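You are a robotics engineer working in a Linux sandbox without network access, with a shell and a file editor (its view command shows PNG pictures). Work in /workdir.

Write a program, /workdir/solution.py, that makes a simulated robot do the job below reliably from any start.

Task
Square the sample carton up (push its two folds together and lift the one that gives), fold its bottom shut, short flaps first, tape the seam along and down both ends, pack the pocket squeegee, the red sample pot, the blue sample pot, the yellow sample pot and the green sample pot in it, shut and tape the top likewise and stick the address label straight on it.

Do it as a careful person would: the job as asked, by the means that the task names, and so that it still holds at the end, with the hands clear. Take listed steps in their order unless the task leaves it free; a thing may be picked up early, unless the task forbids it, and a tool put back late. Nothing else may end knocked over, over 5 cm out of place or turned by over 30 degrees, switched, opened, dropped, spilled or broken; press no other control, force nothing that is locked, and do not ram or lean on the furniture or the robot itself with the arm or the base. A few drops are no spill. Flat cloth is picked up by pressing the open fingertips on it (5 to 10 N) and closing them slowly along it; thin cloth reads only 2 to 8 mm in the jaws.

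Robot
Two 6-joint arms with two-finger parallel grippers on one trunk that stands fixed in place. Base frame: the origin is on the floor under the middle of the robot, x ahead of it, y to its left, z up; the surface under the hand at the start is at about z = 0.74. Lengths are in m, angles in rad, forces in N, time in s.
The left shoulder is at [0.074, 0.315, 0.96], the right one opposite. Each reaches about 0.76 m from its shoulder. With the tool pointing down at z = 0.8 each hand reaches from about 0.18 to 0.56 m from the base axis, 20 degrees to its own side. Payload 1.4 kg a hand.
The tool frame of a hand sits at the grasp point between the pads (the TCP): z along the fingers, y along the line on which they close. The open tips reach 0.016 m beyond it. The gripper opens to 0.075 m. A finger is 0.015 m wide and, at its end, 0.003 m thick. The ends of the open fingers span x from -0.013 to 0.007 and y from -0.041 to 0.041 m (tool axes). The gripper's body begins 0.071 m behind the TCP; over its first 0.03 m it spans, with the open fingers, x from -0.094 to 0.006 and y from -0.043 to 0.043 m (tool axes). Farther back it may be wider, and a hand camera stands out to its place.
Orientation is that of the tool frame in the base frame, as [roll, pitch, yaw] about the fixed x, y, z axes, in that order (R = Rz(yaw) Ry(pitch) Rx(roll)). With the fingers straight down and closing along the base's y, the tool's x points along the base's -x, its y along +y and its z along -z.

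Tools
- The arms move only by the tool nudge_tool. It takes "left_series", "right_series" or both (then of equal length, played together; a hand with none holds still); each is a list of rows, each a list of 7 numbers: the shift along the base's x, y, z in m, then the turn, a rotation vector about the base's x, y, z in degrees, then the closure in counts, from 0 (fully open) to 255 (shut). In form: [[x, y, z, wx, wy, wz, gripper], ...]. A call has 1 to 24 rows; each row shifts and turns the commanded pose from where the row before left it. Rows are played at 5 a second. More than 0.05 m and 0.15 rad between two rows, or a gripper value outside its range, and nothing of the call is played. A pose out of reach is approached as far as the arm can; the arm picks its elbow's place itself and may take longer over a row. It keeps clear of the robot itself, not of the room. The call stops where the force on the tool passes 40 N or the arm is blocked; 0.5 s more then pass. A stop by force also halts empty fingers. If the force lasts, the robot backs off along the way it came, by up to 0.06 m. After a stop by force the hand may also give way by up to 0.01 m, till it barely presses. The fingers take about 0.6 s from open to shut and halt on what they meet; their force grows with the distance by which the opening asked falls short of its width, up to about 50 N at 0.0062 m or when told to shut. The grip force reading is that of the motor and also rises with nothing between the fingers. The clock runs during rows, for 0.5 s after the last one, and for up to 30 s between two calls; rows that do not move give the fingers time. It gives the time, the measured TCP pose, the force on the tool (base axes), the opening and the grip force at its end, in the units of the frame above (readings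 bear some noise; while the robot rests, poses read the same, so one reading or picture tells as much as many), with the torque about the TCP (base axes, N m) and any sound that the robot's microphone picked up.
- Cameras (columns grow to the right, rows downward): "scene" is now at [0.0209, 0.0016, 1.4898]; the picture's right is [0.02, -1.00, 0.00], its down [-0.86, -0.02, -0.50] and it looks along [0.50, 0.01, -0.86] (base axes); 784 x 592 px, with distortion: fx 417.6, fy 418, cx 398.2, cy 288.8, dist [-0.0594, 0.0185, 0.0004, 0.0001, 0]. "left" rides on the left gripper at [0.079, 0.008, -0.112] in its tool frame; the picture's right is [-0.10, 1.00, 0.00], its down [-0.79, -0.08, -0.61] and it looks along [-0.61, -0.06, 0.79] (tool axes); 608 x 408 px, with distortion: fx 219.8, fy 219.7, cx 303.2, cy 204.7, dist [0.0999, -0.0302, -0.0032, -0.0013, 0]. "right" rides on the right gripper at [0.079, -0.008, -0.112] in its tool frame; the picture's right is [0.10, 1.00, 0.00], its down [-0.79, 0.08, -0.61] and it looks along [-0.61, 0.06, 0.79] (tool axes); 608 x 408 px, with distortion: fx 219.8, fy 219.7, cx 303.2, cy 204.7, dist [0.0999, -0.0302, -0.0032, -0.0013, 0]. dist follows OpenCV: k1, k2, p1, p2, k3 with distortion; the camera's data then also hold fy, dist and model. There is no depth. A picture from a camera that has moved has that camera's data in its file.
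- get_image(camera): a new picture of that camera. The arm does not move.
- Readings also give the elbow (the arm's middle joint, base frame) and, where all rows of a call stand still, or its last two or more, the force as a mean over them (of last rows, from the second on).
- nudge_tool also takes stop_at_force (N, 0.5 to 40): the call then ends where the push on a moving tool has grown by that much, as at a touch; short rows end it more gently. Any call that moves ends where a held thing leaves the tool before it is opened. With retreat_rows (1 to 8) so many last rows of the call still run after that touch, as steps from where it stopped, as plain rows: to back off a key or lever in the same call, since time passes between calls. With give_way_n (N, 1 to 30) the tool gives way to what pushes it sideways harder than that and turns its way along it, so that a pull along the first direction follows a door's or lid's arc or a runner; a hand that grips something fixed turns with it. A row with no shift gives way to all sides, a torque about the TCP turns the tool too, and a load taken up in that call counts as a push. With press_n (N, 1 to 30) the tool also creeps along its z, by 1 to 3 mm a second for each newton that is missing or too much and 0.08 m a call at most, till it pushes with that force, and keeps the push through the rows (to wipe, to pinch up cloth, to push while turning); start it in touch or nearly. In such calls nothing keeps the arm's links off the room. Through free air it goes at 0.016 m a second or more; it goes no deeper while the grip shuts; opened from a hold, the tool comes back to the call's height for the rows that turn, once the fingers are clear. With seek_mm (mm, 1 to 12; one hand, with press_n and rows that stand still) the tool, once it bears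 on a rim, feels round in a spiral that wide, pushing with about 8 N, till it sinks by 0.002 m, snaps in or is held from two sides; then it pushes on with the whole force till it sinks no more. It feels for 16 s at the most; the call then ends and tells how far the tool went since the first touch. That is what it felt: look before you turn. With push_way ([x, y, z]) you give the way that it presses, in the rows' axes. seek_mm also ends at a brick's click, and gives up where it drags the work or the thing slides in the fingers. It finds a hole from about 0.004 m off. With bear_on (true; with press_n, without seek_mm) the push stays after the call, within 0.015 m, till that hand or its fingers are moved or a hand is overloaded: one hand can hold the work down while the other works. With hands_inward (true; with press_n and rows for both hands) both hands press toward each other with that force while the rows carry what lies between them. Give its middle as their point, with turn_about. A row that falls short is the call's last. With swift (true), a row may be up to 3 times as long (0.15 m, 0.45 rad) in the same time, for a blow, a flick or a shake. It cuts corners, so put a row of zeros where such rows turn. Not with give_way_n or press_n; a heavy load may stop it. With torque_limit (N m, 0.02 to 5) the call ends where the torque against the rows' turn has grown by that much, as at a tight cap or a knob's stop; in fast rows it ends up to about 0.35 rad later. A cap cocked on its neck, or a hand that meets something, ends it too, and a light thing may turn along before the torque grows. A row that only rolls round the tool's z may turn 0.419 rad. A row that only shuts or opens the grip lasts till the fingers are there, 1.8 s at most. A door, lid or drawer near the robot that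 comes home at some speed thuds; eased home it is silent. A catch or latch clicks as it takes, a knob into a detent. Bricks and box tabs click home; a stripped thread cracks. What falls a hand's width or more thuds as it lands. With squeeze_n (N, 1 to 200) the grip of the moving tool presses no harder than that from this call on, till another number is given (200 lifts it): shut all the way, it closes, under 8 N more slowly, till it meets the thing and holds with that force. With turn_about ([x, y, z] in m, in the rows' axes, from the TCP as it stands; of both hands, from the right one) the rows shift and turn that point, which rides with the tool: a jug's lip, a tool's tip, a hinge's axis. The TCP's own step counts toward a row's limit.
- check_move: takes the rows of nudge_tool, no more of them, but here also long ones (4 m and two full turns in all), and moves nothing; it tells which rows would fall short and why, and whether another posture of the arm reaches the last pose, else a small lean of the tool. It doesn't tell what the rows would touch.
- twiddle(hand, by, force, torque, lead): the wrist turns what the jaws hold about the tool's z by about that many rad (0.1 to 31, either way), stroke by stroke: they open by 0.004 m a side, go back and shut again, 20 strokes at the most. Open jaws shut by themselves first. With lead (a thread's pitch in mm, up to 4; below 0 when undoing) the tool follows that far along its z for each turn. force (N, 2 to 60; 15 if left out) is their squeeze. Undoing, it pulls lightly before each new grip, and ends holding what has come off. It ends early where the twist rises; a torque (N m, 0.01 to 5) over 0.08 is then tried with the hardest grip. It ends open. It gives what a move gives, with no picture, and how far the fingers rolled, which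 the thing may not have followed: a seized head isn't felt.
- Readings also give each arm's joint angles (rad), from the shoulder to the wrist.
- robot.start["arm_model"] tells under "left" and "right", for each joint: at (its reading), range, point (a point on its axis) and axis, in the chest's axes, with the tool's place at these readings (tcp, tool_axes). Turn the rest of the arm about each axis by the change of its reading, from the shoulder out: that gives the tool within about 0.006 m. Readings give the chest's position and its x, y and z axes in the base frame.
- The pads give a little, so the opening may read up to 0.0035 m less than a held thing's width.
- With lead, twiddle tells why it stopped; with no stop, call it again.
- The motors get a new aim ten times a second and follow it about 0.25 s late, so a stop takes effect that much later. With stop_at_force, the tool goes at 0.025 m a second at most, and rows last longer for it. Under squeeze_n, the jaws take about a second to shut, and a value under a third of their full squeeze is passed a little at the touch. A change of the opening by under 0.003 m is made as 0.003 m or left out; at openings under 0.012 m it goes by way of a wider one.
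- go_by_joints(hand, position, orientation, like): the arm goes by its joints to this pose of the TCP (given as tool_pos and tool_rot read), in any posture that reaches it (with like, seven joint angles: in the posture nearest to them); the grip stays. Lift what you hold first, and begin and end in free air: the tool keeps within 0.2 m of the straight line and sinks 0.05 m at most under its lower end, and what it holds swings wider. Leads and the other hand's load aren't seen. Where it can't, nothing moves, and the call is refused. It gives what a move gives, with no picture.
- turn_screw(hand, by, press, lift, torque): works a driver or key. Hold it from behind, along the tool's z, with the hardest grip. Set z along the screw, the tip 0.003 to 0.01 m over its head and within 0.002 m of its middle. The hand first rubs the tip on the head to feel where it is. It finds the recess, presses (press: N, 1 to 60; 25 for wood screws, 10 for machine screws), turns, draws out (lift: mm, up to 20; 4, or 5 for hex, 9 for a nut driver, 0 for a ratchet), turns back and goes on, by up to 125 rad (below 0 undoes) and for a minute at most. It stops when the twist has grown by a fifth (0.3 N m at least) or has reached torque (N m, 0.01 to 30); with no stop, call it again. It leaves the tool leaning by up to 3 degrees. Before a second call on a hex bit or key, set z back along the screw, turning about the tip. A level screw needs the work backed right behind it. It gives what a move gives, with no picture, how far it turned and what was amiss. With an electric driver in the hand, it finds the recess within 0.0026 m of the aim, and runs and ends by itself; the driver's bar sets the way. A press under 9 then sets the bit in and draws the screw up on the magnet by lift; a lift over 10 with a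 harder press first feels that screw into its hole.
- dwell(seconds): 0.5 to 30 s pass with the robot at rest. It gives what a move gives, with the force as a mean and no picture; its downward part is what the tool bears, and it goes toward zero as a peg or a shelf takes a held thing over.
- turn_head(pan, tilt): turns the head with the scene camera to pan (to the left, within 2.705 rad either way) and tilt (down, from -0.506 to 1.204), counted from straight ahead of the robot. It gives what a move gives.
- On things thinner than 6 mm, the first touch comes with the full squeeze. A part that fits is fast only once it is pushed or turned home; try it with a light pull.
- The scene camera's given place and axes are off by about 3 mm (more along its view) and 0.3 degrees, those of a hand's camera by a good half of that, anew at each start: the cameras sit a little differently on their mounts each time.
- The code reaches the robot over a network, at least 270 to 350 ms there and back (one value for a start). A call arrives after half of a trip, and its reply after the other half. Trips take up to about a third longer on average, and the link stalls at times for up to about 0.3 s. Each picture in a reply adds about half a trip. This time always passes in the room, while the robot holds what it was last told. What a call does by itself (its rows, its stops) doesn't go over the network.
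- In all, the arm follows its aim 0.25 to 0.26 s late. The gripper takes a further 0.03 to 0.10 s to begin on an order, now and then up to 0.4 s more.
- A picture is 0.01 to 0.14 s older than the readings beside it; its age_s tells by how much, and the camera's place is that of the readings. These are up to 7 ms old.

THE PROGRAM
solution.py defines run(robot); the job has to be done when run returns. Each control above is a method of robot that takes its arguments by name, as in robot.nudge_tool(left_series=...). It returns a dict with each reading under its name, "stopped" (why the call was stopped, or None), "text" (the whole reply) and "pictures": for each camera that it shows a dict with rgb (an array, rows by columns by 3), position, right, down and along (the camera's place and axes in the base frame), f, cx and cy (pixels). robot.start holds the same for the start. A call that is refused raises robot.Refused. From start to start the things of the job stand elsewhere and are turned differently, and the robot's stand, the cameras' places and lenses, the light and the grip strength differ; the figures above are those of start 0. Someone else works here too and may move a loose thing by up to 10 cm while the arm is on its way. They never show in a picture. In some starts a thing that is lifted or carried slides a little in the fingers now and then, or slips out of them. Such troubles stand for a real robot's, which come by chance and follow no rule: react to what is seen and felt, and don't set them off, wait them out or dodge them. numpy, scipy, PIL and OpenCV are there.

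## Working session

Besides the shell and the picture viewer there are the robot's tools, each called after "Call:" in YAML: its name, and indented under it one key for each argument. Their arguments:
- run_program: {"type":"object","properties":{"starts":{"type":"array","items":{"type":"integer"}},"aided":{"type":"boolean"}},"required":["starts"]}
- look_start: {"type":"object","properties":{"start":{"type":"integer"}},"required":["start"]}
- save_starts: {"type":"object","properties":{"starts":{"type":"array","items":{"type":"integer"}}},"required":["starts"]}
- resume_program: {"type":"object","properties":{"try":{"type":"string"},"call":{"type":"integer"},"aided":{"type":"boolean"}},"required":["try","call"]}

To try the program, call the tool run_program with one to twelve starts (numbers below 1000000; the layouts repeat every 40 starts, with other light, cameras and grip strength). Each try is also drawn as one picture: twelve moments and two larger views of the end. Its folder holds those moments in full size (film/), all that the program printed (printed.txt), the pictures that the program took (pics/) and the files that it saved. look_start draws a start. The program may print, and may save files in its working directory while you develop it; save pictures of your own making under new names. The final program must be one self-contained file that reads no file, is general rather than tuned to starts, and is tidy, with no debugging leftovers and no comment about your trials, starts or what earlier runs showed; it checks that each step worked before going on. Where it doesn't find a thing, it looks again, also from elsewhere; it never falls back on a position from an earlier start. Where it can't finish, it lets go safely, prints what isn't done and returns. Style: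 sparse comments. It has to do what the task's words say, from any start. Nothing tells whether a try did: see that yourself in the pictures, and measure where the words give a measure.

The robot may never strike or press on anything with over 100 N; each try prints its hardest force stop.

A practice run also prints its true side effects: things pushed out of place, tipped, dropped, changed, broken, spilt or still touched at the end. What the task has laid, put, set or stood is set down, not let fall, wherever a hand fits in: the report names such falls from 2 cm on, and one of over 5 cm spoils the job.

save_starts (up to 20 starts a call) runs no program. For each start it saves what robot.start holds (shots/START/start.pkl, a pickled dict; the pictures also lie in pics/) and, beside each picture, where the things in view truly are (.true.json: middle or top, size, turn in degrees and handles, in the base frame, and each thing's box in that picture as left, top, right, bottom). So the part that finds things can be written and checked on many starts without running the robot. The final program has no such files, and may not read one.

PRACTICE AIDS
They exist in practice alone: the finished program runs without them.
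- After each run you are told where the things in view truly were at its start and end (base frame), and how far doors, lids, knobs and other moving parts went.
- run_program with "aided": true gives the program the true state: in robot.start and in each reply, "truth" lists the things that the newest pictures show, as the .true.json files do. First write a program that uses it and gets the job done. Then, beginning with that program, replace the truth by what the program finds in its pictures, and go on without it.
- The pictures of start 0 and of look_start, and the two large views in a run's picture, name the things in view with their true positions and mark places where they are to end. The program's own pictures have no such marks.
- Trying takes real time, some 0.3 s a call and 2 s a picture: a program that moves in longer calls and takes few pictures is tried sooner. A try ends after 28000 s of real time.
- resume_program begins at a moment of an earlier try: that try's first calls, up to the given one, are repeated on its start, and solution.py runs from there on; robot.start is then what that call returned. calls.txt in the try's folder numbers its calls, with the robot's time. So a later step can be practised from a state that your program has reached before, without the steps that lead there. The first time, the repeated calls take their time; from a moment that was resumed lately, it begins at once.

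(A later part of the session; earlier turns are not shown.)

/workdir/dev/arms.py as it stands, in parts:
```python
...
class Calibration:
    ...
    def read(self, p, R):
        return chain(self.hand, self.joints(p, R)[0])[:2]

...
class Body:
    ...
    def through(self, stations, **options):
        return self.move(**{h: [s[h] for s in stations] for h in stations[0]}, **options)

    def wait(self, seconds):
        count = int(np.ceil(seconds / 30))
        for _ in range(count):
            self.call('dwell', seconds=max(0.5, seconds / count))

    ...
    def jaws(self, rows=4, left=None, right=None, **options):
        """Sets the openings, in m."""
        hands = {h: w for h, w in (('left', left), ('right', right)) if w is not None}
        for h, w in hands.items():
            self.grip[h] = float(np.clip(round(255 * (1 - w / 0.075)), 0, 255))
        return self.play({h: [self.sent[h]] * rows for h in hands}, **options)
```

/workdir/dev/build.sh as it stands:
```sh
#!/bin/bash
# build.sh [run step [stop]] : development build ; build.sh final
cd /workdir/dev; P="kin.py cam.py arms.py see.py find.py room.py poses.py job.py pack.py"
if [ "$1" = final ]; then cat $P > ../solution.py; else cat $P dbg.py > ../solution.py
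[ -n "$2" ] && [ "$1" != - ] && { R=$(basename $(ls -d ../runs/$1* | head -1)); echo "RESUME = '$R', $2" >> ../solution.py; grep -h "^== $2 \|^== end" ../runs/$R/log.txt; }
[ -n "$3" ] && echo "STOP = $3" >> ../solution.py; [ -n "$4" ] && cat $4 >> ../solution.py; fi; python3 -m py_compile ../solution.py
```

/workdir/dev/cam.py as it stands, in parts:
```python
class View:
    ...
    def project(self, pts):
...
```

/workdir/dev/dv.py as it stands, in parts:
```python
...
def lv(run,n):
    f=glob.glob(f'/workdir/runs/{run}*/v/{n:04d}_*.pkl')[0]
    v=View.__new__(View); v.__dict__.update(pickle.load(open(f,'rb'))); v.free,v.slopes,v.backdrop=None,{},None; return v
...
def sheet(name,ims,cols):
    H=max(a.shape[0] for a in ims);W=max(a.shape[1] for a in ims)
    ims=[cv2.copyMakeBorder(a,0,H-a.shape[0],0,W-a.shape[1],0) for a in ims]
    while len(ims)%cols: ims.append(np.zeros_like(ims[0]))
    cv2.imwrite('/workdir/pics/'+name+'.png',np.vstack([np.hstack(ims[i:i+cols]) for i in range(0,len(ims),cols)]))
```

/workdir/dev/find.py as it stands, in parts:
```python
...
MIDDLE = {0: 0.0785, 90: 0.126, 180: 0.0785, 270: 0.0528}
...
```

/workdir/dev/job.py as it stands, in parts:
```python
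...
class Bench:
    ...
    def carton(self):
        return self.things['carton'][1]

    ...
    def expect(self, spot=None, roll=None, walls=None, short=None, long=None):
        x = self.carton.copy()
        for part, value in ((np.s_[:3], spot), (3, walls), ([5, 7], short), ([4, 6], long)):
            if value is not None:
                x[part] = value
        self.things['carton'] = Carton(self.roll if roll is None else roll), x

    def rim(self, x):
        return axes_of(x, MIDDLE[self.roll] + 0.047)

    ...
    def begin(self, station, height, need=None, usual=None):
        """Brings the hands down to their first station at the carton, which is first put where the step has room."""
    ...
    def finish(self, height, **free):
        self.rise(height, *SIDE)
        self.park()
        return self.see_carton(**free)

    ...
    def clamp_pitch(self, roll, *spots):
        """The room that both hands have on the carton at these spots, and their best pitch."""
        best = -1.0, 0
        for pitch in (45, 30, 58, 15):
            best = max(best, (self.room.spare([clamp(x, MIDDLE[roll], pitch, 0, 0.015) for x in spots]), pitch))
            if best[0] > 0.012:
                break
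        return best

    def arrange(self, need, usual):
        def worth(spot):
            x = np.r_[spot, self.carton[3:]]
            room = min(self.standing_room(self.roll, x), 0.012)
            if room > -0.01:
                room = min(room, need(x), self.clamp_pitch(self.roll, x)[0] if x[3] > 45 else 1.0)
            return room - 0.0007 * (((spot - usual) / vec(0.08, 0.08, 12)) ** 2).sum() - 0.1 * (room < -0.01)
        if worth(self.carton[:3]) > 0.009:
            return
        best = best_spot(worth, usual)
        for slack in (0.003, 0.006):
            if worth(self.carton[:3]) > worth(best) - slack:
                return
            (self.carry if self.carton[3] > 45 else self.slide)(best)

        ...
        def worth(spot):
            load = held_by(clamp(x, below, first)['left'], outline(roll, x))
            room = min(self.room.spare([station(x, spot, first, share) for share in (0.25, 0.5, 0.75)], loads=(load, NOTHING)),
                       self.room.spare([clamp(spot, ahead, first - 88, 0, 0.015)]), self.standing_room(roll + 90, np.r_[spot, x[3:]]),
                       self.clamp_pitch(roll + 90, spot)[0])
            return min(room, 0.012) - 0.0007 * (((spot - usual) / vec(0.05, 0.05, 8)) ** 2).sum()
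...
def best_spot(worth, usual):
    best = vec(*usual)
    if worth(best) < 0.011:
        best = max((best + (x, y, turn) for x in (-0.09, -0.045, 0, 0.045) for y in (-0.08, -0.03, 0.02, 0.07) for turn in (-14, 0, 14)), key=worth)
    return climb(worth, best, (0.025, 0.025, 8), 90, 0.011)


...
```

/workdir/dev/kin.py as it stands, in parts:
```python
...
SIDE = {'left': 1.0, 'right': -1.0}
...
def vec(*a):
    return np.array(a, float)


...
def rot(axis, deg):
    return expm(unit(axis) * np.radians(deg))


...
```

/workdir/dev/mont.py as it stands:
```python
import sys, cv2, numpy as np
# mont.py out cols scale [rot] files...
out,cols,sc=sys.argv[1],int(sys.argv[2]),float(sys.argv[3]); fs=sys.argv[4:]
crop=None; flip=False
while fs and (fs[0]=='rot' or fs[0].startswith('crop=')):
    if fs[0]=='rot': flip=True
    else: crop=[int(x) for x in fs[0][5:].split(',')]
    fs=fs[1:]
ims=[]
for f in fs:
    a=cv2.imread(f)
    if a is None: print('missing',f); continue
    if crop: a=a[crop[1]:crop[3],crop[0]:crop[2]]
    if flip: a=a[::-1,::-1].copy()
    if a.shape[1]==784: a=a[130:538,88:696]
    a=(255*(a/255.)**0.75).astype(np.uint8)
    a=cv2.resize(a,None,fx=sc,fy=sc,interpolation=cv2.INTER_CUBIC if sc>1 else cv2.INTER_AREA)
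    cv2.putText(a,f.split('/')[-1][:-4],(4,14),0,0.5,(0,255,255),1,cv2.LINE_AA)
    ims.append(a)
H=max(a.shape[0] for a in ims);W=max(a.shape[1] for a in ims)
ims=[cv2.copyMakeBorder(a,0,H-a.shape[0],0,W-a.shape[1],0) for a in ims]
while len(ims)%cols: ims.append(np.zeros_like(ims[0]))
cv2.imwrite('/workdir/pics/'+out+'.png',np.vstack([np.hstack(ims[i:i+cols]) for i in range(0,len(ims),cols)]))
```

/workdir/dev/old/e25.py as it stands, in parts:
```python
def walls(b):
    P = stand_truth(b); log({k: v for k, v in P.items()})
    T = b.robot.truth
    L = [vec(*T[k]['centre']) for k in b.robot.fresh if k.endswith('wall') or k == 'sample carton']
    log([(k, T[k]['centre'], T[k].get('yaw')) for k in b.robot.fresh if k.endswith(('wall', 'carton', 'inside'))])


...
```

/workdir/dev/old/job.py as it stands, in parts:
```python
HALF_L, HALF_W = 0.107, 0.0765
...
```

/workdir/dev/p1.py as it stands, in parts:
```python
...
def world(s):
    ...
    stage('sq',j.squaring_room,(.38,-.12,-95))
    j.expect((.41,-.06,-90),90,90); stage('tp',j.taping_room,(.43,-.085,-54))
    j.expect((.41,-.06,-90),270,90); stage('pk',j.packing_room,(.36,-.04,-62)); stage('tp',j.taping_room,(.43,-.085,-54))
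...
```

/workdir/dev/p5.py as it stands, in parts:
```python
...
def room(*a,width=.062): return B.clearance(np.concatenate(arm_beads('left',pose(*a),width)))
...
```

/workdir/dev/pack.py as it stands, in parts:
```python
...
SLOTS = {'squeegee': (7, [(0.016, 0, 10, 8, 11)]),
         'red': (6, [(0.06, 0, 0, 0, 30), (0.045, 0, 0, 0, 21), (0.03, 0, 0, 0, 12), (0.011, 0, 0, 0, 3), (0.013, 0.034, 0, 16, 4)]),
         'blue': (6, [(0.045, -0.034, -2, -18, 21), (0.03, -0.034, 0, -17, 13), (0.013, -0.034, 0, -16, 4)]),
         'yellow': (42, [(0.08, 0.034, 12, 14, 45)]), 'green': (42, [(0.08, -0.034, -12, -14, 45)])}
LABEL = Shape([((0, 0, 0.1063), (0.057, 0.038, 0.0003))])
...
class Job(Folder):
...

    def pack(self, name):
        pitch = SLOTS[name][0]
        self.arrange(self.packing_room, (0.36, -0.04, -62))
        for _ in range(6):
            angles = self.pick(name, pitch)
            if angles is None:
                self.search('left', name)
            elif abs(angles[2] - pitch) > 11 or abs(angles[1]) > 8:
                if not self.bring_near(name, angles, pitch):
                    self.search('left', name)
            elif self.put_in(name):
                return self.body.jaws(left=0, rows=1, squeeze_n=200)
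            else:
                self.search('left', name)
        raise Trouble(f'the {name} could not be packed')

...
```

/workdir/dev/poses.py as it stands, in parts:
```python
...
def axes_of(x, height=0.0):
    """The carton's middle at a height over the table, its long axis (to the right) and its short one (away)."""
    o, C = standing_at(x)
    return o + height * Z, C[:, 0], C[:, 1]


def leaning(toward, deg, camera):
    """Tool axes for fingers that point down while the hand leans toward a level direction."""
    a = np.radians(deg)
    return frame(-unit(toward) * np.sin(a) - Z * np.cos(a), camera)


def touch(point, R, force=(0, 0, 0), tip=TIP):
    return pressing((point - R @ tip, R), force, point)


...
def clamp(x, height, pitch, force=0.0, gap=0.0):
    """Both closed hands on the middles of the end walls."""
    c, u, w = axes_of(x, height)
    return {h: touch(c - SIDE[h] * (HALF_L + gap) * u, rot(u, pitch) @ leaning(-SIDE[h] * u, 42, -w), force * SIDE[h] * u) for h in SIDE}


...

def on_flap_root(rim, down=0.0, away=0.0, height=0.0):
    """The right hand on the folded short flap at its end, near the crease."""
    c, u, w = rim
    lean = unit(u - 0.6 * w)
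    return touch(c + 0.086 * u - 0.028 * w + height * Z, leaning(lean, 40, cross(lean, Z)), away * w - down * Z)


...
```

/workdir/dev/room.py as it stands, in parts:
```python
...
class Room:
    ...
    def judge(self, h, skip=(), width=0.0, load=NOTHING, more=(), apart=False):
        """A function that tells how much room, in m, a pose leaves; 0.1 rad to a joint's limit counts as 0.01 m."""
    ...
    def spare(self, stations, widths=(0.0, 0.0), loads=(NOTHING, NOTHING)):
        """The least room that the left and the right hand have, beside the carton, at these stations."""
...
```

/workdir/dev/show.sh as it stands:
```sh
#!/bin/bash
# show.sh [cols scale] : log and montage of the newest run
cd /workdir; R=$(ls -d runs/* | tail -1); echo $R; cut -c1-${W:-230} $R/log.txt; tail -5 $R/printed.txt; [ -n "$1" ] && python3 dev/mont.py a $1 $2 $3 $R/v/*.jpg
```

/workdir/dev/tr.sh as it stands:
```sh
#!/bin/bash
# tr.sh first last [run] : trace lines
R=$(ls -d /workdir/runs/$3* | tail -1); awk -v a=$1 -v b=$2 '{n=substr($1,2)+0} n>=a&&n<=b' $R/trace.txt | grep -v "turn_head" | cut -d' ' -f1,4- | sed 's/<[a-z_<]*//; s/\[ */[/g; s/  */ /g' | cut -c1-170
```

```bash
cd /workdir/dev; head -24 ../runs/063*/log.txt | cut -c1-250; grep -o "right top flap': [-0-9.]*\|left top flap': [-0-9.]*" ../runs/063*/log.txt; ./tr.sh 528 600 063; python3 - <<'EOF'
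from dv import *
ims=[]
for n in (537,538,540,557,558,577):
    v=lv('063',n)
    if v.name=='scene':
        c=v.project(vec(.36,-.05,.88)[None])[0].astype(int)
        im=cv2.resize(v.rgb[c[1]-85:c[1]+85,c[0]-110:c[0]+110,::-1],None,fx=2.7,fy=2.7,interpolation=cv2.INTER_CUBIC)
    else: im=v.rgb[::-1,::-1,::-1].copy()
    im=(255*(im/255.)**.7).astype(np.uint8); cv2.putText(im,str(n),(3,14),0,.5,(0,255,255),1); ims.append(im)
sheet('b',ims,3)
EOF
```

```text
  #514 see_carton [366 -23 -77.0 88.7 0 0 0 0] 0.70  | T 
== 10 pack the blue pot call 514 t=1121 real 131
  arranged [366 -23 -77.0] need 28 stand 29
  grip blue [-10.   0.   6.] room 16
  #523 hover blue [365 286 0.0] err [-5 1 -0.0] [0.99]
  way room [4, 4, 5, 9, 12, 15, 15, 15, 16, 15, 15]
  #537 look [364 -26 796] -165.2 bw=92 Fb=90 lb=90 rb=90 rt=-8 rw=88
  #540 look [364 -26 797] -164.9 bb=90 bw=92 Fb=90 lb=90 rb=90 rt=-7 rw=88
  blocked (array([ 0.3535, -0.0847,  0.8425]), array([[-0.2559,  0.9515, -0.1709],
       [ 0.865 ,  0.1464, -0.48  ],
       [-0.4317, -0.2707, -0.8605]])) (array([ 0.3436, -0.0682,  0.8231]), array([[-0.2864,  0.9337, -0.215 ],
       [ 0.8954,  0.181 , -0.4067],
       [-0.3408, -0.309 , -0.8879]])) [-3.9, 3.4, 5.4] [-0.35, -0.48, 0.08] [ 0.0023 -0.0392 -0.0012 -0.0587 -0.0201 -0.0037]
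  truth {'sample carton front bottom flap': 90.1, 'sample carton left bottom flap': 89.9, 'sample carton back bottom flap': 90.2, 'sample carton left wall': 87.6, 'sample carton back wall': 92.4, 'sample carton left top flap': -1.4, 'sample carton fr
  #541 lower_in failed
  #544 see_carton [366 -24 -76.8 88.7 0 0 0 0] 0.72  | T 
  way room [7, 7, 7, 10, 13, 14, 14, 14, 15, 26, 39]
  #557 look [356 -37 792] -158.3 bb=90 bw=92 Fb=90 rb=90 rt=-5 rw=88
  #560 look [356 -37 792] -158.6 bb=90 bw=92 Fb=90 rb=90 rt=-5 rw=88
  blocked (array([ 0.3852, -0.0883,  0.8192]), array([[-0.1698,  0.9732,  0.1552],
       [ 0.8133,  0.2273, -0.5356],
       [-0.5565,  0.0353, -0.8301]])) (array([ 0.3735, -0.0767,  0.7976]), array([[-0.1983,  0.9734,  0.1145],
       [ 0.843 ,  0.229 , -0.4867],
       [-0.5   ,  0.    , -0.866 ]])) [-1.2, 1.6, 3.1] [-0.19, -0.18, 0.06] [-0.0031 -0.0319 -0.0133 -0.0295 -0.0034 -0.0044]
left top flap': -1.4
right top flap': -7.4
left top flap': -1.4
right top flap': -5.1
left top flap': -1.5
right top flap': -4.4
#528 lower_in t=1146 | l [344 -63 983] lag [-7 5 -5] 2d F [-1 1 -1] w52 
#529 lower_in t=1147 | l [350 -66 985] lag [-2 2 -3] 1d F [-3 2 -3] w52 
#530 lower_in t=1150 | l [351 -66 893] lag [-1 3 -7] 2d F [2 -1 -1] w52 
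#531 lower_in t=1151 | l [354 -71 895] lag [2 -2 -5] 0d F [-6 6 -3] w52 
#532 lower_in t=1153 | l [350 -70 866] lag [4 -2 1] 1d F [-4 4 0] w52 
#533 lower_in t=1154 | l [347 -67 861] lag [0 1 -5] 0d F [2 -1 0] w52 
#534 lower_in t=1155 | l [347 -73 854] lag [3 -5 6] 2d F [0 1 2] w52 
#535 lower_in t=1156 | l [347 -74 853] lag [3 -6 5] 2d F [2 -3 6] w52 
#536 lower_in t=1158 | l [353 -85 844] lag [10 -16 21] 6d F [0 0 5] w52 
#541 lower_in t=1164 | l [353 -68 983] lag [1 0 -5] 1d F [-6 7 -4] w52 
#542 park t=1169 
#545 lower_in t=1177 | l [371 -74 983] lag [-1 -2 -5] 1d F [-1 1 -2] w52 
#547 lower_in t=1179 | l [371 -73 984] lag [-1 0 -4] 1d F [4 -4 2] w52 
#548 lower_in t=1180 | l [373 -73 993] lag [0 -1 5] 1d F [8 -7 4] w52 
#549 lower_in t=1182 | l [373 -71 909] lag [1 2 8] 0d F [1 -1 -1] w52 
#550 lower_in t=1184 | l [374 -73 905] lag [2 0 5] 1d F [1 -1 1] w52 
#551 lower_in t=1185 | l [372 -74 861] lag [-2 1 -4] 0d F [2 -2 0] w52 
#552 lower_in t=1186 | l [374 -73 865] lag [1 1 0] 0d F [-6 4 -2] w52 
#553 lower_in t=1187 | l [375 -78 850] lag [1 -1 2] 0d F [6 -6 -1] w52 
#554 lower_in t=1188 | l [374 -75 846] lag [1 2 -2] 0d F [2 -3 0] w52 
#555 lower_in t=1190 | l [376 -78 826] lag [2 -1 3] 1d F [1 0 0] w52 
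#556 lower_in t=1191 | l [385 -88 819] lag [11 -12 22] 4d F [0 2 4] w52 
#561 lower_in t=1197 | l [373 -71 989] lag [0 2 1] 0d F [-4 5 -5] w52 
#562 park t=1202 
#565 lower_in t=1211 | l [365 -75 989] lag [-4 7 1] 0d F [5 -7 4] w52 
#567 lower_in t=1213 | l [366 -78 986] lag [-3 4 -2] 1d F [6 -7 3] w52 
#568 lower_in t=1214 | l [369 -82 986] lag [0 0 -2] 0d F [-4 4 -4] w52 
#569 lower_in t=1217 | l [370 -85 897] lag [1 -3 -3] 0d F [0 0 1] w52 
#570 lower_in t=1218 | l [371 -84 898] lag [2 -2 -3] 0d F [1 0 -2] w52 
#571 lower_in t=1219 | l [373 -88 866] lag [3 -3 1] 0d F [4 -6 -1] w52 
#572 lower_in t=1220 | l [370 -85 861] lag [-1 0 -5] 0d F [2 -2 -1] w52 
#573 lower_in t=1222 | l [370 -84 844] lag [-2 2 -3] 1d F [3 -2 0] w52 
#574 lower_in t=1223 | l [371 -86 845] lag [-1 0 -3] 0d F [2 -2 -2] w52 
#575 lower_in t=1224 | l [373 -87 826] lag [1 -1 4] 1d F [0 -1 0] w52 
#576 lower_in t=1226 | l [381 -97 820] lag [9 -11 22] 4d F [0 0 4] w52 
#581 lower_in t=1232 | l [368 -80 986] lag [-1 2 -2] 0d F [-5 8 -6] w52 
#582 park t=1237 
#585 lower_in t=1245 | l [366 -86 986] lag [-2 1 -2] 0d F [5 -4 1] w52 
#587 lower_in t=1247 | l [367 -86 986] lag [-1 1 -2] 0d F [3 -5 1] w52 
#588 lower_in t=1248 | l [368 -87 988] lag [0 0 0] 0d F [-3 4 -3] w52 
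#589 lower_in t=1251 | l [370 -88 902] lag [1 -1 2] 0d F [5 -6 0] w52 
#590 lower_in t=1252 | l [368 -86 896] lag [-1 1 -4] 1d F [2 -4 0] w52 
#591 lower_in t=1253 | l [371 -90 864] lag [1 -1 -1] 0d F [4 -6 -1] w52 
#592 lower_in t=1254 | l [369 -88 861] lag [0 1 -4] 1d F [1 -2 -1] w52 
#593 lower_in t=1256 | l [368 -91 844] lag [-3 -1 -3] 1d F [5 -5 -2] w52 
#594 lower_in t=1257 | l [371 -89 845] lag [1 2 -3] 0d F [1 -1 0] w52 
#595 lower_in t=1258 | l [372 -89 827] lag [2 1 5] 1d F [-1 0 1] w52 
#596 lower_in t=1260 | l [372 -90 802] lag [1 1 4] 1d F [0 1 2] w52 
#597 put_in t=1264 | l [333 -63 798] lag [6 0 4] 1d F [-2 2 -1] w52 
#598 release t=1266 | l [333 -64 798] lag [6 -1 4] 2d F [0 0 0] w62 
#599 put_in t=1270 | l [333 -54 985] lag [2 1 2] 1d F [-6 6 -4] w62 
```

View /workdir/pics/b.png

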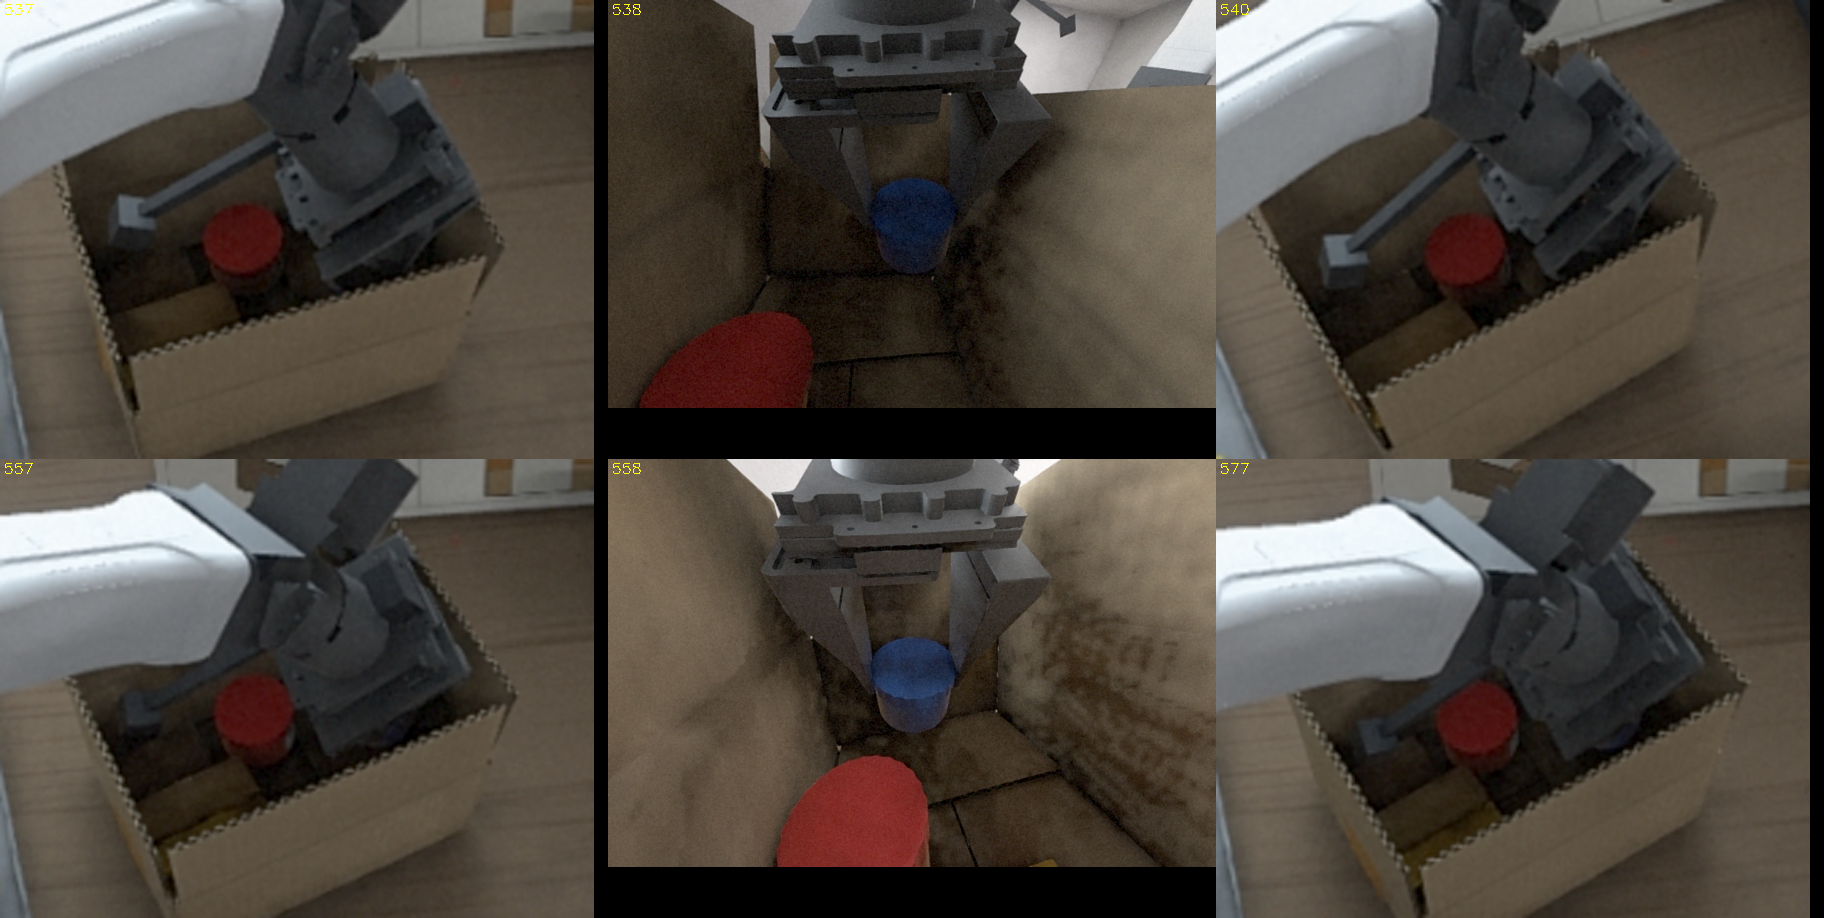

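```bash
cd /workdir; sed -n 1,100p dev/find.py
```

```text
POTS = {'red': 2, 'blue': 221, 'yellow': 52, 'green': 135}
HALF_L, HALF_W, FLAP = 0.107, 0.0765, 0.075
MIDDLE = {0: 0.0785, 90: 0.126, 180: 0.0785, 270: 0.0528}


def turns(axis, deg):
    return Rotation.from_rotvec(np.radians(np.reshape(deg, (-1, 1))) * axis).as_matrix()


def box_edges(half, least=0.02):
    steps, edges = np.linspace(-0.85, 0.85, 6), []
    for k in np.flatnonzero(2 * vec(*half) > least):
        for a, b in ((-1, -1), (-1, 1), (1, -1), (1, 1)):
            edges.append(np.roll(np.c_[steps, np.full(6, a), np.full(6, b)], k, axis=1) * half)
    return np.array(edges)


def ring_edges(radius):
    a = np.linspace(0, 2 * PI, 48, endpoint=False).reshape(8, 6)
    return radius * np.stack([np.cos(a), np.sin(a), 0 * a], -1)


class Shape:
    """Boxes, upright drums and level rings that stand on the table at x, y and a turn in degrees."""

    def __init__(self, boxes=(), drums=(), rings=()):
        self.centres = np.array([part[0] for part in (*boxes, *drums, *rings)], float)
        self.solids = [(vec(*half), 0.0) for _, half in boxes] + [(vec(r, r, h), r) for _, r, h in drums]
        self.edges = [box_edges(half) for _, half in boxes] + [np.zeros((0, 6, 3))] * len(drums) + [ring_edges(r) for _, r in rings]

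    def local(self, x):
        return np.broadcast_to(self.centres, (len(x), *self.centres.shape)), np.broadcast_to(np.eye(3), (len(x), len(self.centres), 3, 3))

    def varied(self, x, changes):
        return x + changes

    def parts(self, x):
        (p, R), turn = self.local(x), turns(Z, x[:, 2])
        return np.c_[x[:, :2], np.full(len(x), TABLE)][:, None] + p @ turn.transpose(0, 2, 1), turn[:, None] @ R

    def blocks(self, x):
        p, R = self.parts(np.array([x], float))
        return [(p[0, i], R[0, i], *solid) for i, solid in enumerate(self.solids)]

    def points(self, x, chosen=None):
        p, R = self.parts(x)
        local = np.concatenate(self.edges)
        part = np.concatenate([np.full(len(e), i) for i, e in enumerate(self.edges)])
        if chosen is not None:
            local, part = local[chosen], part[chosen]
        return p[:, part, None] + local @ R[:, part].transpose(0, 1, 3, 2)


class Carton(Shape):
    """The carton rolled forward by 0 (top flaps away), 90 (bottom up), 180 or 270 degrees (top up).
    After x, y and turn come the angle of its walls and the folds of the near, right, far and left flap at its open end."""

    def __init__(self, roll):
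        self.roll = roll
        self.solids = [(vec(*half), 0.0) for w, h, f in 2 * [(0.105, 0.0505, 0.1005), (0.075, 0.0465, 0.071)]
                       for half in ((w, h, 0.002), (f, FLAP / 2, 0.002), (f, FLAP / 2, 0.002))]
        self.edges = [box_edges(half) for half, _ in self.solids]

    def varied(self, x, changes):
        """The upper wall of the lying tube, which shows best, stays put while the others lean."""
        y = x + changes
        if not self.roll:
            y[:, :2] += 0.075 * (np.cos(np.radians(x[..., 3])) - np.cos(np.radians(y[:, 3])))[:, None] * turns(Z, y[:, 2])[:, :2, 0]
        return y

    def local(self, x):
        n, shear = len(x), x[:, 3]
        p, R, corner = [], [], np.zeros((n, 3))
        for i in range(4):
            wall = turns(-Y, i // 2 * 180 + i % 2 * shear)
            w, h, _ = self.solids[3 * i][0]
            middle = corner + wall @ vec(w, 0, -0.0017)
            corner = corner + wall @ vec(2 * w, 0, 0)
            p.append(middle), R.append(wall)
            for end in (-1, 1):
                shut = end == -1 and self.roll > 90
                fold = np.full(n, 90.0) if shut else x[:, 4 + (i if self.roll < 270 else (2 - i) % 4)] * ((end == -1) == (self.roll <= 90))
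                flap = wall @ turns(X, end * fold)
                p.append(middle + wall @ vec(0, end * h, 0) + flap @ vec(0, end * FLAP / 2, 0)), R.append(flap)
        p, R = np.stack(p, 1), np.stack(R, 1)
        p = p - p[:, ::3].mean(1, keepdims=True)
        roll = rot(-X, self.roll)
        height = MIDDLE[self.roll] if self.roll else 0.0037 + 0.075 * np.sin(np.radians(shear))[:, None, None]
        return p @ roll.T + height * Z, roll @ R


MOUTH = Carton(0)
MOUTH.edges = [e[(e[:, :, 1] < -0.036).all(1) & (i % 3 == 1)] for i, e in enumerate(MOUTH.edges)]
POT = Shape(drums=[((0, 0, 0.025), 0.027, 0.0208)], rings=[((0, 0, 0.046), 0.027)])
SQUEEGEE = Shape([((0, 0.011, 0.015), (0.045, 0.016, 0.011)), ((0, -0.016, 0.015), (0.045, 0.011, 0.003))])
TRAY = Shape([((0, 0, 0.011), (0.085, 0.125, 0.001))])
FEEDER = Shape([((0, 0.026, 0.037), (0.06, 0.059, 0.037)), ((0, 0, 0.075), (0.038, 0.057, 0.0003))])
GUN = Shape([((-0.092, -0.017, 0.027), (0.062, 0.012, 0.014))], [((0.036, 0.009, 0.027), 0.053, 0.0265), ((0.128, -0.04, 0.027), 0.026, 0.0265)],
```

```bash
cd /workdir/dev; python3 - <<'EOF'
import re
def sub(f,a,b,n=1):
    s=open(f).read(); assert s.count(a)>=1,(f,a); open(f,'w').write(s.replace(a,b) if n==0 else s.replace(a,b,n))
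sub('poses.py','''def on_flap_root(''','''def inside_short_flap(h, rim, angle, moment=0.0):
    c, u, w = rim
    n, a = -SIDE[h] * u, np.radians(angle)
    out = n * np.cos(a) + Z * np.sin(a)
    point = c + HALF_L * n + 0.055 * (Z * np.cos(a) - n * np.sin(a)) - 0.006 * out - 0.01 * w
    return touch(point, rot(u, 15) @ leaning(n, np.interp(angle, (-55, 0), (25, 0)), -w), moment / 0.055 * out)


def on_flap_root(''')
sub('poses.py','''    """Both closed hands on the middles of the end walls."""
    c, u, w = axes_of(x, height)
    return {h: touch(c - SIDE[h] * (HALF_L + gap) * u, rot(u, pitch) @ leaning(-SIDE[h] * u, 42, -w), force * SIDE[h] * u) for h in SIDE}''',
'''    """Both closed hands on the middles of the end walls, with one pitch or a pitch each."""
    c, u, w = axes_of(x, height)
    return {h: touch(c - SIDE[h] * (HALF_L + gap) * u, rot(u, a) @ leaning(-SIDE[h] * u, 42, -w), force * SIDE[h] * u)
            for h, a in zip(SIDE, np.broadcast_to(pitch, 2))}''')
sub('job.py','''        """The room that both hands have on the carton at these spots, and their best pitch."""
        best = -1.0, 0
        for pitch in (45, 30, 58, 15):
            best = max(best, (self.room.spare([clamp(x, MIDDLE[roll], pitch, 0, 0.015) for x in spots]), pitch))
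            if best[0] > 0.012:
                break
        return best
''','''        """The room that both hands have on the carton at these spots, and their best pitches."""
        best = dict.fromkeys(SIDE, (-1.0, 0))
        for pitch in (30, 45, 15, 58, 0, -15, 70):
            for h in SIDE:
                if best[h][0] < 0.012:
                    best[h] = max(best[h], (self.room.spare([{h: clamp(x, MIDDLE[roll], pitch, 0, 0.015)[h]} for x in spots]), pitch))
        rooms, pitches = zip(*best.values())
        return min(rooms), pitches
''')
sub('pack.py','''         'blue': (6, [(0.045, -0.034, -2, -18, 21), (0.03, -0.034, 0, -17, 13), (0.013, -0.034, 0, -16, 4)]),
         'yellow': (42, [(0.08, 0.034, 12, 14, 45)]), 'green': (42, [(0.08, -0.034, -12, -14, 45)])}''',
'''         'blue': (6, [(0.058, -0.008, 0, 0, 30), (0.045, -0.022, 0, -8, 21), (0.03, -0.036, 0, -17, 13), (0.011, -0.036, 0, -16, 4)]),
         'yellow': (42, [(0.072, 0.004, 0, 0, 44), (0.076, 0.04, 12, 14, 45)]),
         'green': (42, [(0.074, -0.022, -8, -10, 45)])}''')
sub('pack.py','''    def pack(self, name):
        pitch = SLOTS[name][0]
''','''    def spread(self):
        """Bends the short flaps outward, so that the hand does not land on their edges."""
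        body = self.body

        def station(x, angle, moment=0.0):
            return {h: inside_short_flap(h, self.rim(x), angle, moment) for h in SIDE}
        body.jaws(left=0, right=0, rows=1)
        x = self.begin(lambda x: station(x, 14), 0.05, lambda x: self.room.spare([station(x, a) for a in (14, -55)]), (0.39, -0.05, -85))
        body.through([station(x, a, np.interp(-a, (-5, 0, 30, 55), (0, 0.08, 0.2, 0.25))) for a in np.linspace(5, -55, 7)], step=0.012)
        body.wait(6)
        body.through([station(x, a, moment) for a, moment in ((-45, 0.15), (-30, 0.05), (-15, 0), (0, 0))], step=0.012)
        self.expect(short=-25)
        self.finish(0.05, short=16)

    def pack(self, name):
        pitch = SLOTS[name][0]
        if not self.packed:
            self.spread()
''')
EOF
cat > p6.py <<'EOF'
from p1 import *
j=world(16); j.expect((.41,-.06,-90),270,89); j.room.fixed=j.room.fixed[:2]
for k in list(j.things):
    if k!='carton': del j.things[k]
for yaw in (-110,-90,-64,-50,-35):
    print(yaw)
    for x in (.3,.34,.38,.42,.46,.5,.54):
        print(' ',x,*[f'{j.clamp_pitch(270,vec(x,y,yaw))[0]*1000:4.0f}' for y in np.arange(.1,-.23,-.04)])
j=world(16); j.expect((.41,-.06,-90),270,89)
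for spot in ((.41,-.06,-90),(.39,-.05,-85),(.36,-.04,-62),(.366,-.02,-77)):
    j.expect(spot); x=j.carton
    print(spot,[round(j.room.spare([{h:inside_short_flap(h,j.rim(x),a) for h in SIDE}])*1000) for a in (14,0,-30,-55)],[round(j.room.judge(h)(inside_short_flap(h,j.rim(x),14))*1000) for h in SIDE])
EOF
python3 p6.py
```

```text
-110
  0.3  -10  -10  -10  -10  -10  -10  -10  -10  -10
  0.34   21   21   21   21   21   21   21   21   21
  0.38   12   33   33   33   33   33   33   17   21
  0.42   38   38   38   38   37   38   38   38   38
  0.46   67   66   59   55   54   55   60   67   58
  0.5   56   65   70   71   68   62   52   39   22
  0.54   17   25   29   30   28   22   13   43   35
-90
  0.3   20   20   20   20   20   20   20   20   13
  0.34   23   23   23   23   23   23   23   23   23
  0.38   62   61   59   59   61   62   62   62   62
  0.42   74   76   76   76   76   74   70   68   67
  0.46   75   76   76   76   76   75   71   68   67
  0.5   75   76   76   76   76   75   72   69   67
  0.54   76   76   76   76   76   76   72   70   68
-64
  0.3  -10  -10  -10  -10  -10  -10  -10  -10  -10
  0.34    4    4    4    4    4    4    4    4    4
  0.38   16   16   16   16   16   16   16   16   16
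  0.42   23   23   23   23   23   23   23   23   23
  0.46   44   44   47   52   60   56   41   24   32
  0.5   29   35   38   37   32   24   13   36   13
  0.54   43   43   43   43   41   30   16   13   -8
-50
  0.3  -12  -12  -12  -12  -12  -12  -12  -12  -12
  0.34  -10  -10  -10  -10  -10  -10  -10  -10  -10
  0.38    8    8    8    8    8    8    8    8    7
  0.42   24   24   24   24   24   20   24   13  -13
  0.46   24   28   35   36   36   27   13  -12  -31
  0.5   13   13   13   13   13   13   -8  -23  -42
  0.54   -8   -8   -8   -8  -12  -13  -32  -56  -78
-35
  0.3  -42  -42  -42  -42  -42  -42  -42  -42  -42
  0.34  -26  -26  -26  -26  -26  -26  -26  -26  -26
  0.38  -10  -10  -10  -10  -10  -10  -11  -28  -46
  0.42   13   13   13   13   -4  -27  -35  -40  -45
  0.46  -10  -10  -13  -13  -25  -36  -46  -57  -70
  0.5  -20  -25  -36  -50  -64  -75  -85  -96 -108
  0.54  -62  -68  -78  -91 -104 -115 -124 -134 -146
(0.41, -0.06, -90) [23, 53, 81, 89] [10, 11]
(0.39, -0.05, -85) [21, 51, 80, 81] [10, 11]
(0.36, -0.04, -62) [29, 50, 65, 49] [10, 11]
(0.366, -0.02, -77) [20, 49, 77, 53] [10, 11]
```

```bash
cd /workdir/dev; cat > sub.py <<'EOF'
def sub(f,a,b,n=1):
    s=open(f).read(); assert s.count(a)>=1,(f,a); open(f,'w').write(s.replace(a,b) if n==0 else s.replace(a,b,n))
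EOF
python3 - <<'EOF'
from sub import sub
sub('job.py','''        if worth(self.carton[:3]) > 0.009:
            return
        best = best_spot(worth, usual)
        for slack in (0.003, 0.006):
            if worth(self.carton[:3]) > worth(best) - slack:
                return
''','''        if worth(self.carton[:3]) > 0.009:
            return
        best = best_spot(worth, usual)
        for slack in (0.003, 0.006):
            if worth(self.carton[:3]) > worth(best) - slack or self.carton[3] > 45 and self.clamp_pitch(self.roll, self.carton)[0] < -0.006:
                return
''')
sub('pack.py','(0.36, -0.04, -62))','(0.38, -0.025, -76))')
sub('p1.py','(.36,-.04,-62)','(.38,-.025,-76)')
sub('p1.py','(.43,-.085,-54)','TAPING',0)
EOF
sed -n 318,350p job.py; ./build.sh 060 8 14
```

```text
        _, u, _ = axes_of(x)
        body.move(right=[shifted(body.pose('right'), d) for d in (0.03 * u - 0.02 * Z, 0.085 * u - 0.03 * Z, 0.1 * u)], step=0.012)
        body.move(left=backstop(x, 30, 0.005, 0.008), step=0.01)
        self.expect(walls=14)
        self.finish(0.08, walls=12)

    def raise_walls(self):
        """Pushes the right fold up and over toward the left one."""
        body = self.body
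        body.jaws(left=0, right=0, rows=1)
        x = self.begin(lambda x: {'left': backstop(x, 48, 0.018, 0.008), 'right': shearing(x, x[3], 0, 0.02)}, 0.08)
        body.move(left=[backstop(x, 48, 0.004, -0.002), backstop(x, 48, gap=-0.002)], right=shearing(x, x[3]), step=0.006)
        first = max(x[3] + 3, 35)
        body.move(right=[shearing(x, a, np.interp(a, (10, 35), (6, 4))) for a in (x[3], *np.linspace(x[3] + 3, first, 6))], step=0.008)
        body.follow([{'right': shearing(x, a, 4)} for a in (*np.arange(first + 8, 110, 9), 114, 114)], limit=9, step=0.01)
        body.wait(30)
        body.relax('right')
        body.move(right=[shearing(x, a, 2 * (a > 95)) for a in range(107, 56, -7)] + [shearing(x, 58, 0, 0.02)], step=0.012)
        body.move(left=backstop(x, 48, 0.005, 0.012), step=0.01)
        self.expect_walls(62)
        self.finish(0.08, walls=16)

    def rock(self, angle, seconds):
        """Leads the upper wall over, so that the creases are bent to that angle for a while."""
        body, braced = self.body, self.carton[3] < 78

        def station(x):
            return {'right': on_tube(x, x[3], height=0.015), **({'left': backstop(x, 48, 0.018, 0.008)} if braced else {})}

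        def lead(angles):
            body.follow([{'right': on_tube(x, a, np.interp(a, (90, 135), (12, 9)), 0.08 * (a - x[3]))} for a in angles], limit=6, yielding=['right'], step=0.01)
        body.jaws(left=0, right=0, rows=1)
        x = self.begin(station, 0.05)
== end call 429 t=965 real 416
```

Call:
resume_program:
  try: "060_start16"
  call: 429
  aided: true

```text
start 16: the program ran to its end; ended at 1360 s after 187 calls; force stops 0; side effects: none; picture: runs/064_start16/film.png
truly, at the start (base frame, m): sample carton middle [0.407, -0.03, 0.742], turned -85.0 degrees; pocket squeegee middle [0.456, 0.258, 0.755], turned 105.0 degrees; sample carton inside top [0.363, -0.034, 0.818], turned -85.0 degrees; red sample pot middle [0.387, 0.2, 0.765], turned 90.0 degrees; blue sample pot middle [0.37, 0.285, 0.765], turned 99.0 degrees; yellow sample pot middle [0.304, 0.183, 0.765], turned 108.0 degrees; green sample pot middle [0.287, 0.268, 0.765], turned 117.0 degrees; address label middle [0.483, -0.394, 0.815], turned -91.0 degrees; sample carton front bottom flap middle [0.319, -0.038, 0.742], turned to 0.0 degrees (shut 90.0, open 0.0); sample carton left bottom flap middle [0.32, -0.007, 0.748], turned to 0.0 degrees (shut 90.0, open 0.0); sample carton back bottom flap middle [0.331, -0.187, 0.751], turned to 0.0 degrees (shut 90.0, open 0.0); goods tray middle [0.379, 0.243, 0.746], turned 102.0 degrees; sample carton left wall middle [0.405, 0.0, 0.748], turned to 2.0 degrees (shut 90.0, open 0.0); sample carton back wall middle [0.419, -0.18, 0.751], turned to 178.0 degrees (shut 90.0, open 0.0); sample carton left top flap middle [0.49, 0.006, 0.748], turned to 0.0 degrees (shut 90.0, open 0.0); sample carton front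 top flap middle [0.496, -0.023, 0.742], turned to 0.0 degrees (shut 90.0, open 0.0)
truly, at the end (base frame, m): sample carton middle [0.456, -0.006, 0.792], turned -77.0 degrees; pocket squeegee middle [0.369, 0.031, 0.758], turned -73.0 degrees; red sample pot middle [0.426, -0.024, 0.766], turned 25.0 degrees; address label middle [0.483, -0.394, 0.815], turned -91.0 degrees; red tape gun middle [0.415, -0.554, 0.769], turned 14.0 degrees; label feeder middle [0.509, -0.394, 0.777], turned -91.0 degrees; goods tray middle [0.379, 0.242, 0.746], turned 102.0 degrees
truly, parts that move: sample carton front bottom flap turns from 90 (shut) to 0 (open) degrees: 0 at the start, 0 to 90.2 on the way, 90 at the end; sample carton left bottom flap turns from 90 (shut) to 0 (open) degrees: 0 at the start, 0 to 90 on the way, 89.7 at the end; sample carton back bottom flap turns from 90 (shut) to 0 (open) degrees: 0 at the start, 0 to 90.2 on the way, 90.2 at the end; sample carton left wall turns from 90 (shut) to 0 (open) degrees: 2 at the start, 2 to 87.6 on the way, 87.6 at the end; sample carton back wall turns from 90 (shut) to 0 (open) degrees: 178 at the start, 92.4 to 178 on the way, 92.4 at the end; sample carton left top flap turns from 90 (shut) to 0 (open) degrees: 0 at the start, -49.8 to 150.9 on the way, 91.7 at the end; sample carton front top flap turns from 90 (shut) to 0 (open) degrees: 0 at the start, 0 to 0.7 on the way, 0.5 at the end; sample carton right top flap turns from 90 (shut) to 0 (open) degrees: -0 at the start, -50 to 130 on the way, 78.5 at the end
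```

```bash
cd /workdir/dev; W=200 ./show.sh
```

```text
runs/064_start16
  #430 see_carton [415 -61 -90.7 88.7 0 0 0 0] 0.73  | T rw=88
== 8 pack the squeegee call 430 t=965 real 3
  arranged [415 -61 -90.7] need 24 stand 54
  #441 see_carton [415 -58 -91.2 88.7 0 -29 0 -27] 0.78  | T rt=-27 rw=88
  #453 see_carton [382 -25 -76.7 88.7 0 -29 0 -27] 0.74  | T lt=-26 rt=-24
  arranged [382 -25 -76.7] need 20 stand 37
  grip squeegee [102.  13.   0.] room 5
  #461 hover squeegee [450 259 104.4] err [-6 1 -0.6] [0.97]
  grip squeegee [17.  0.  7.] room 20
  #478 hover squeegee [333 376 20.8] err [-6 2 0.8] [0.91]
  way room [-3, -3, -1, 10, 11, 15, 22, 31, 38, 31, 23]
  way room [-3, -3, -2, 8, 10, 14, 20, 29, 38, 33, 25]
  #497 see_carton [382 -25 -76.7 88.7 0 -29 0 -27] 0.74  | T lt=-26 rt=-24
  put_in True {'s': '[-14 -3 757.0 3.0 10]'}
== 9 pack the red pot call 498 t=1104 real 138
  arranged [382 -25 -76.7] need 20 stand 37
  grip red [-10.   0.   6.] room 18
  #506 hover red [383 202 0.0] err [-4 2 -0.0] [1.0]
  way room [7, 7, 7, 10, 13, 14, 14, 14, 15, 26, 26]
  way room [4, 5, 6, 9, 12, 15, 15, 16, 27, 20, 15]
  #526 see_carton [383 -25 -76.3 88.7 0 -29 0 -27] 0.71  | T lt=-26 rt=-24
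  put_in True {'s': '[-58 -1 758.0 0.0 3]', 'r': '[9 41 766.0 5.0 0]'}
== 10 pack the blue pot call 527 t=1158 real 193
  arranged [383 -25 -76.3] need 20 stand 38
  grip blue [-10.   0.   6.] room 16
  #536 hover blue [365 286 0.0] err [-5 1 -0.0] [0.98]
  way room [7, 7, 7, 10, 13, 14, 14, 14, 16, 27, 40]
  way room [-10, 3, 4, 7, 10, 13, 15, 15, 14, 14, 14]
  #556 see_carton [383 -25 -76.4 88.7 0 -29 0 -27] 0.72  | T lt=-26 rt=-24
  put_in True {'s': '[-58 -1 758.0 0.0 3]', 'r': '[9 41 766.0 5.0 0]', 'b': '[11 -37 767.0 5.0 0]'}
== 11 pack the yellow pot call 557 t=1212 real 249
  arranged [383 -25 -76.4] need 20 stand 38
  grip yellow [-30.   0.  42.] room 9
  #562 nudge_tool ["left hand out of reach, approached as far as the arm can: row 3 (row 3: the arm would meet the robot's body; short by 0.005 m and 0.07 rad)"]
  #562 hover yellow [300 184 0.0] err [-4 1 -0.0] [1.0]
  way room [4, 4, 4, 8, 10, 13, 14, 15, 19, 19, 29]
  way room [0, 0, 0, 3, 6, 9, 12, 14, 19, 32, 45]
  #579 see_carton [385 -27 -76.1 88.7 0 -29 0 -27] 0.72  | T rt=-24
  put_in True {'s': '[-58 -1 758.0 0.0 3]', 'r': '[9 42 766.0 5.0 0]', 'b': '[12 -38 767.0 5.0 0]', 'y': '[77 43 768.0 0.0 0]'}
== 12 pack the green pot call 580 t=1259 real 299
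  arranged [385 -27 -76.1] need 18 stand 39
  grip green [-50.   0.  42.] room 14
  #585 hover green [282 269 0.0] err [-5 1 -0.0] [0.94]
  way room [3, 3, 3, 6, 9, 12, 14, 16, 16, 18, 30]
  way room [12, 12, 12, 14, 14, 14, 14, 14, 19, 33, 46]
  #602 see_carton [385 -27 -76.2 88.7 0 -29 0 -27] 0.73  | T lt=-26 rt=-24
  put_in True {'s': '[-58 -1 758.0 0.0 3]', 'r': '[9 42 766.0 5.0 0]', 'b': '[12 -38 767.0 5.0 0]', 'y': '[77 43 768.0 0.0 0]', 'g': '[77 -27 768.0 0.0 0]'}
== 13 fold the short top flaps call 603 t=1303 real 346
  arranged [385 -27 -76.2] need 41 stand 39
  #611 look [382 -27 792] -76.8 bw=92 Fb=90 lb=90 lt=151 lw=88 rb=90 rt=130 rw=88
  #616 see_carton [383 -26 -76.9 88.7 0 82 0 78] 0.75  | T 
== end call 616 t=1359 real 433
```

```bash
cd /workdir/dev; ./tr.sh 557 570 064; sed -n 560,566p ../runs/064*/calls.txt | cut -c1-600; grep -h "meet the robot" ../runs/*/log.txt | cut -c1-200 | head -30
```

```text
#557 pack t=1212 
#558 hover t=1214 
#559 hover t=1217 | l [304 193 863] lag [1 0 -1] 1d F [2 1 2] w68 
#561 descend t=1219 | l [298 193 802] lag [1 1 1] 0d F [-1 0 3] w68 
#562 descend t=1220 | l [295 189 786] lag [1 1 5] 4d F [0 0 2] w68 
#563 pick t=1224 | l [294 189 785] lag [-1 0 -1] 1d F [-1 1 -1] w53 
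#564 rise t=1226 | l [295 196 860] lag [-5 3 -5] 2d F [-4 1 -2] w53 
#565 lower_in t=1231 | l [398 -76 977] lag [0 3 -4] 1d F [-3 2 -2] w53 
#567 lower_in t=1232 | l [399 -78 981] lag [0 0 0] 0d F [-2 2 -2] w53 
#568 lower_in t=1235 | l [397 -79 895] lag [-2 1 1] 0d F [1 -1 0] w53 
#569 lower_in t=1236 | l [399 -81 894] lag [0 -1 1] 0d F [1 -1 0] w53 
#570 lower_in t=1238 | l [402 -86 857] lag [0 -1 0] 0d F [-2 0 2] w53 
560 1217.4 s get_image
561 1219.1 s nudge_tool
562 1220.5 s nudge_tool
563 1223.8 s nudge_tool
564 1225.9 s nudge_tool
565 1230.7 s nudge_tool
566 1231.1 s get_image
  #126 nudge_tool ["right hand out of reach, approached as far as the arm can: row 2 (row 2: the arm would meet the robot's body; short by 0.004 m and 0.0 rad)"]
  #263 nudge_tool ["left hand out of reach, approached as far as the arm can: row 7 (row 7: the arm would meet the robot's body; short by 0.004 m and 0.0 rad)"]
  #612 nudge_tool ["left hand out of reach, approached as far as the arm can: row 14 (row 14: the arm would meet the robot's body; short by 0.025 m and 0.07 rad)"]
  #615 nudge_tool ["left hand out of reach, approached as far as the arm can: row 1 (row 1: the arm would meet the robot's body; short by 0.025 m and 0.07 rad)"]
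  #618 nudge_tool ["left hand out of reach, approached as far as the arm can: row 1 (row 1: the arm would meet the robot's body; short by 0.012 m and 0.035 rad)"]
  #562 nudge_tool ["left hand out of reach, approached as far as the arm can: row 3 (row 3: the arm would meet the robot's body; short by 0.005 m and 0.07 rad)"]
```

```bash
cd /workdir/dev; ./build.sh 064 14 17
```

```text
== end call 616 t=1359 real 433
```

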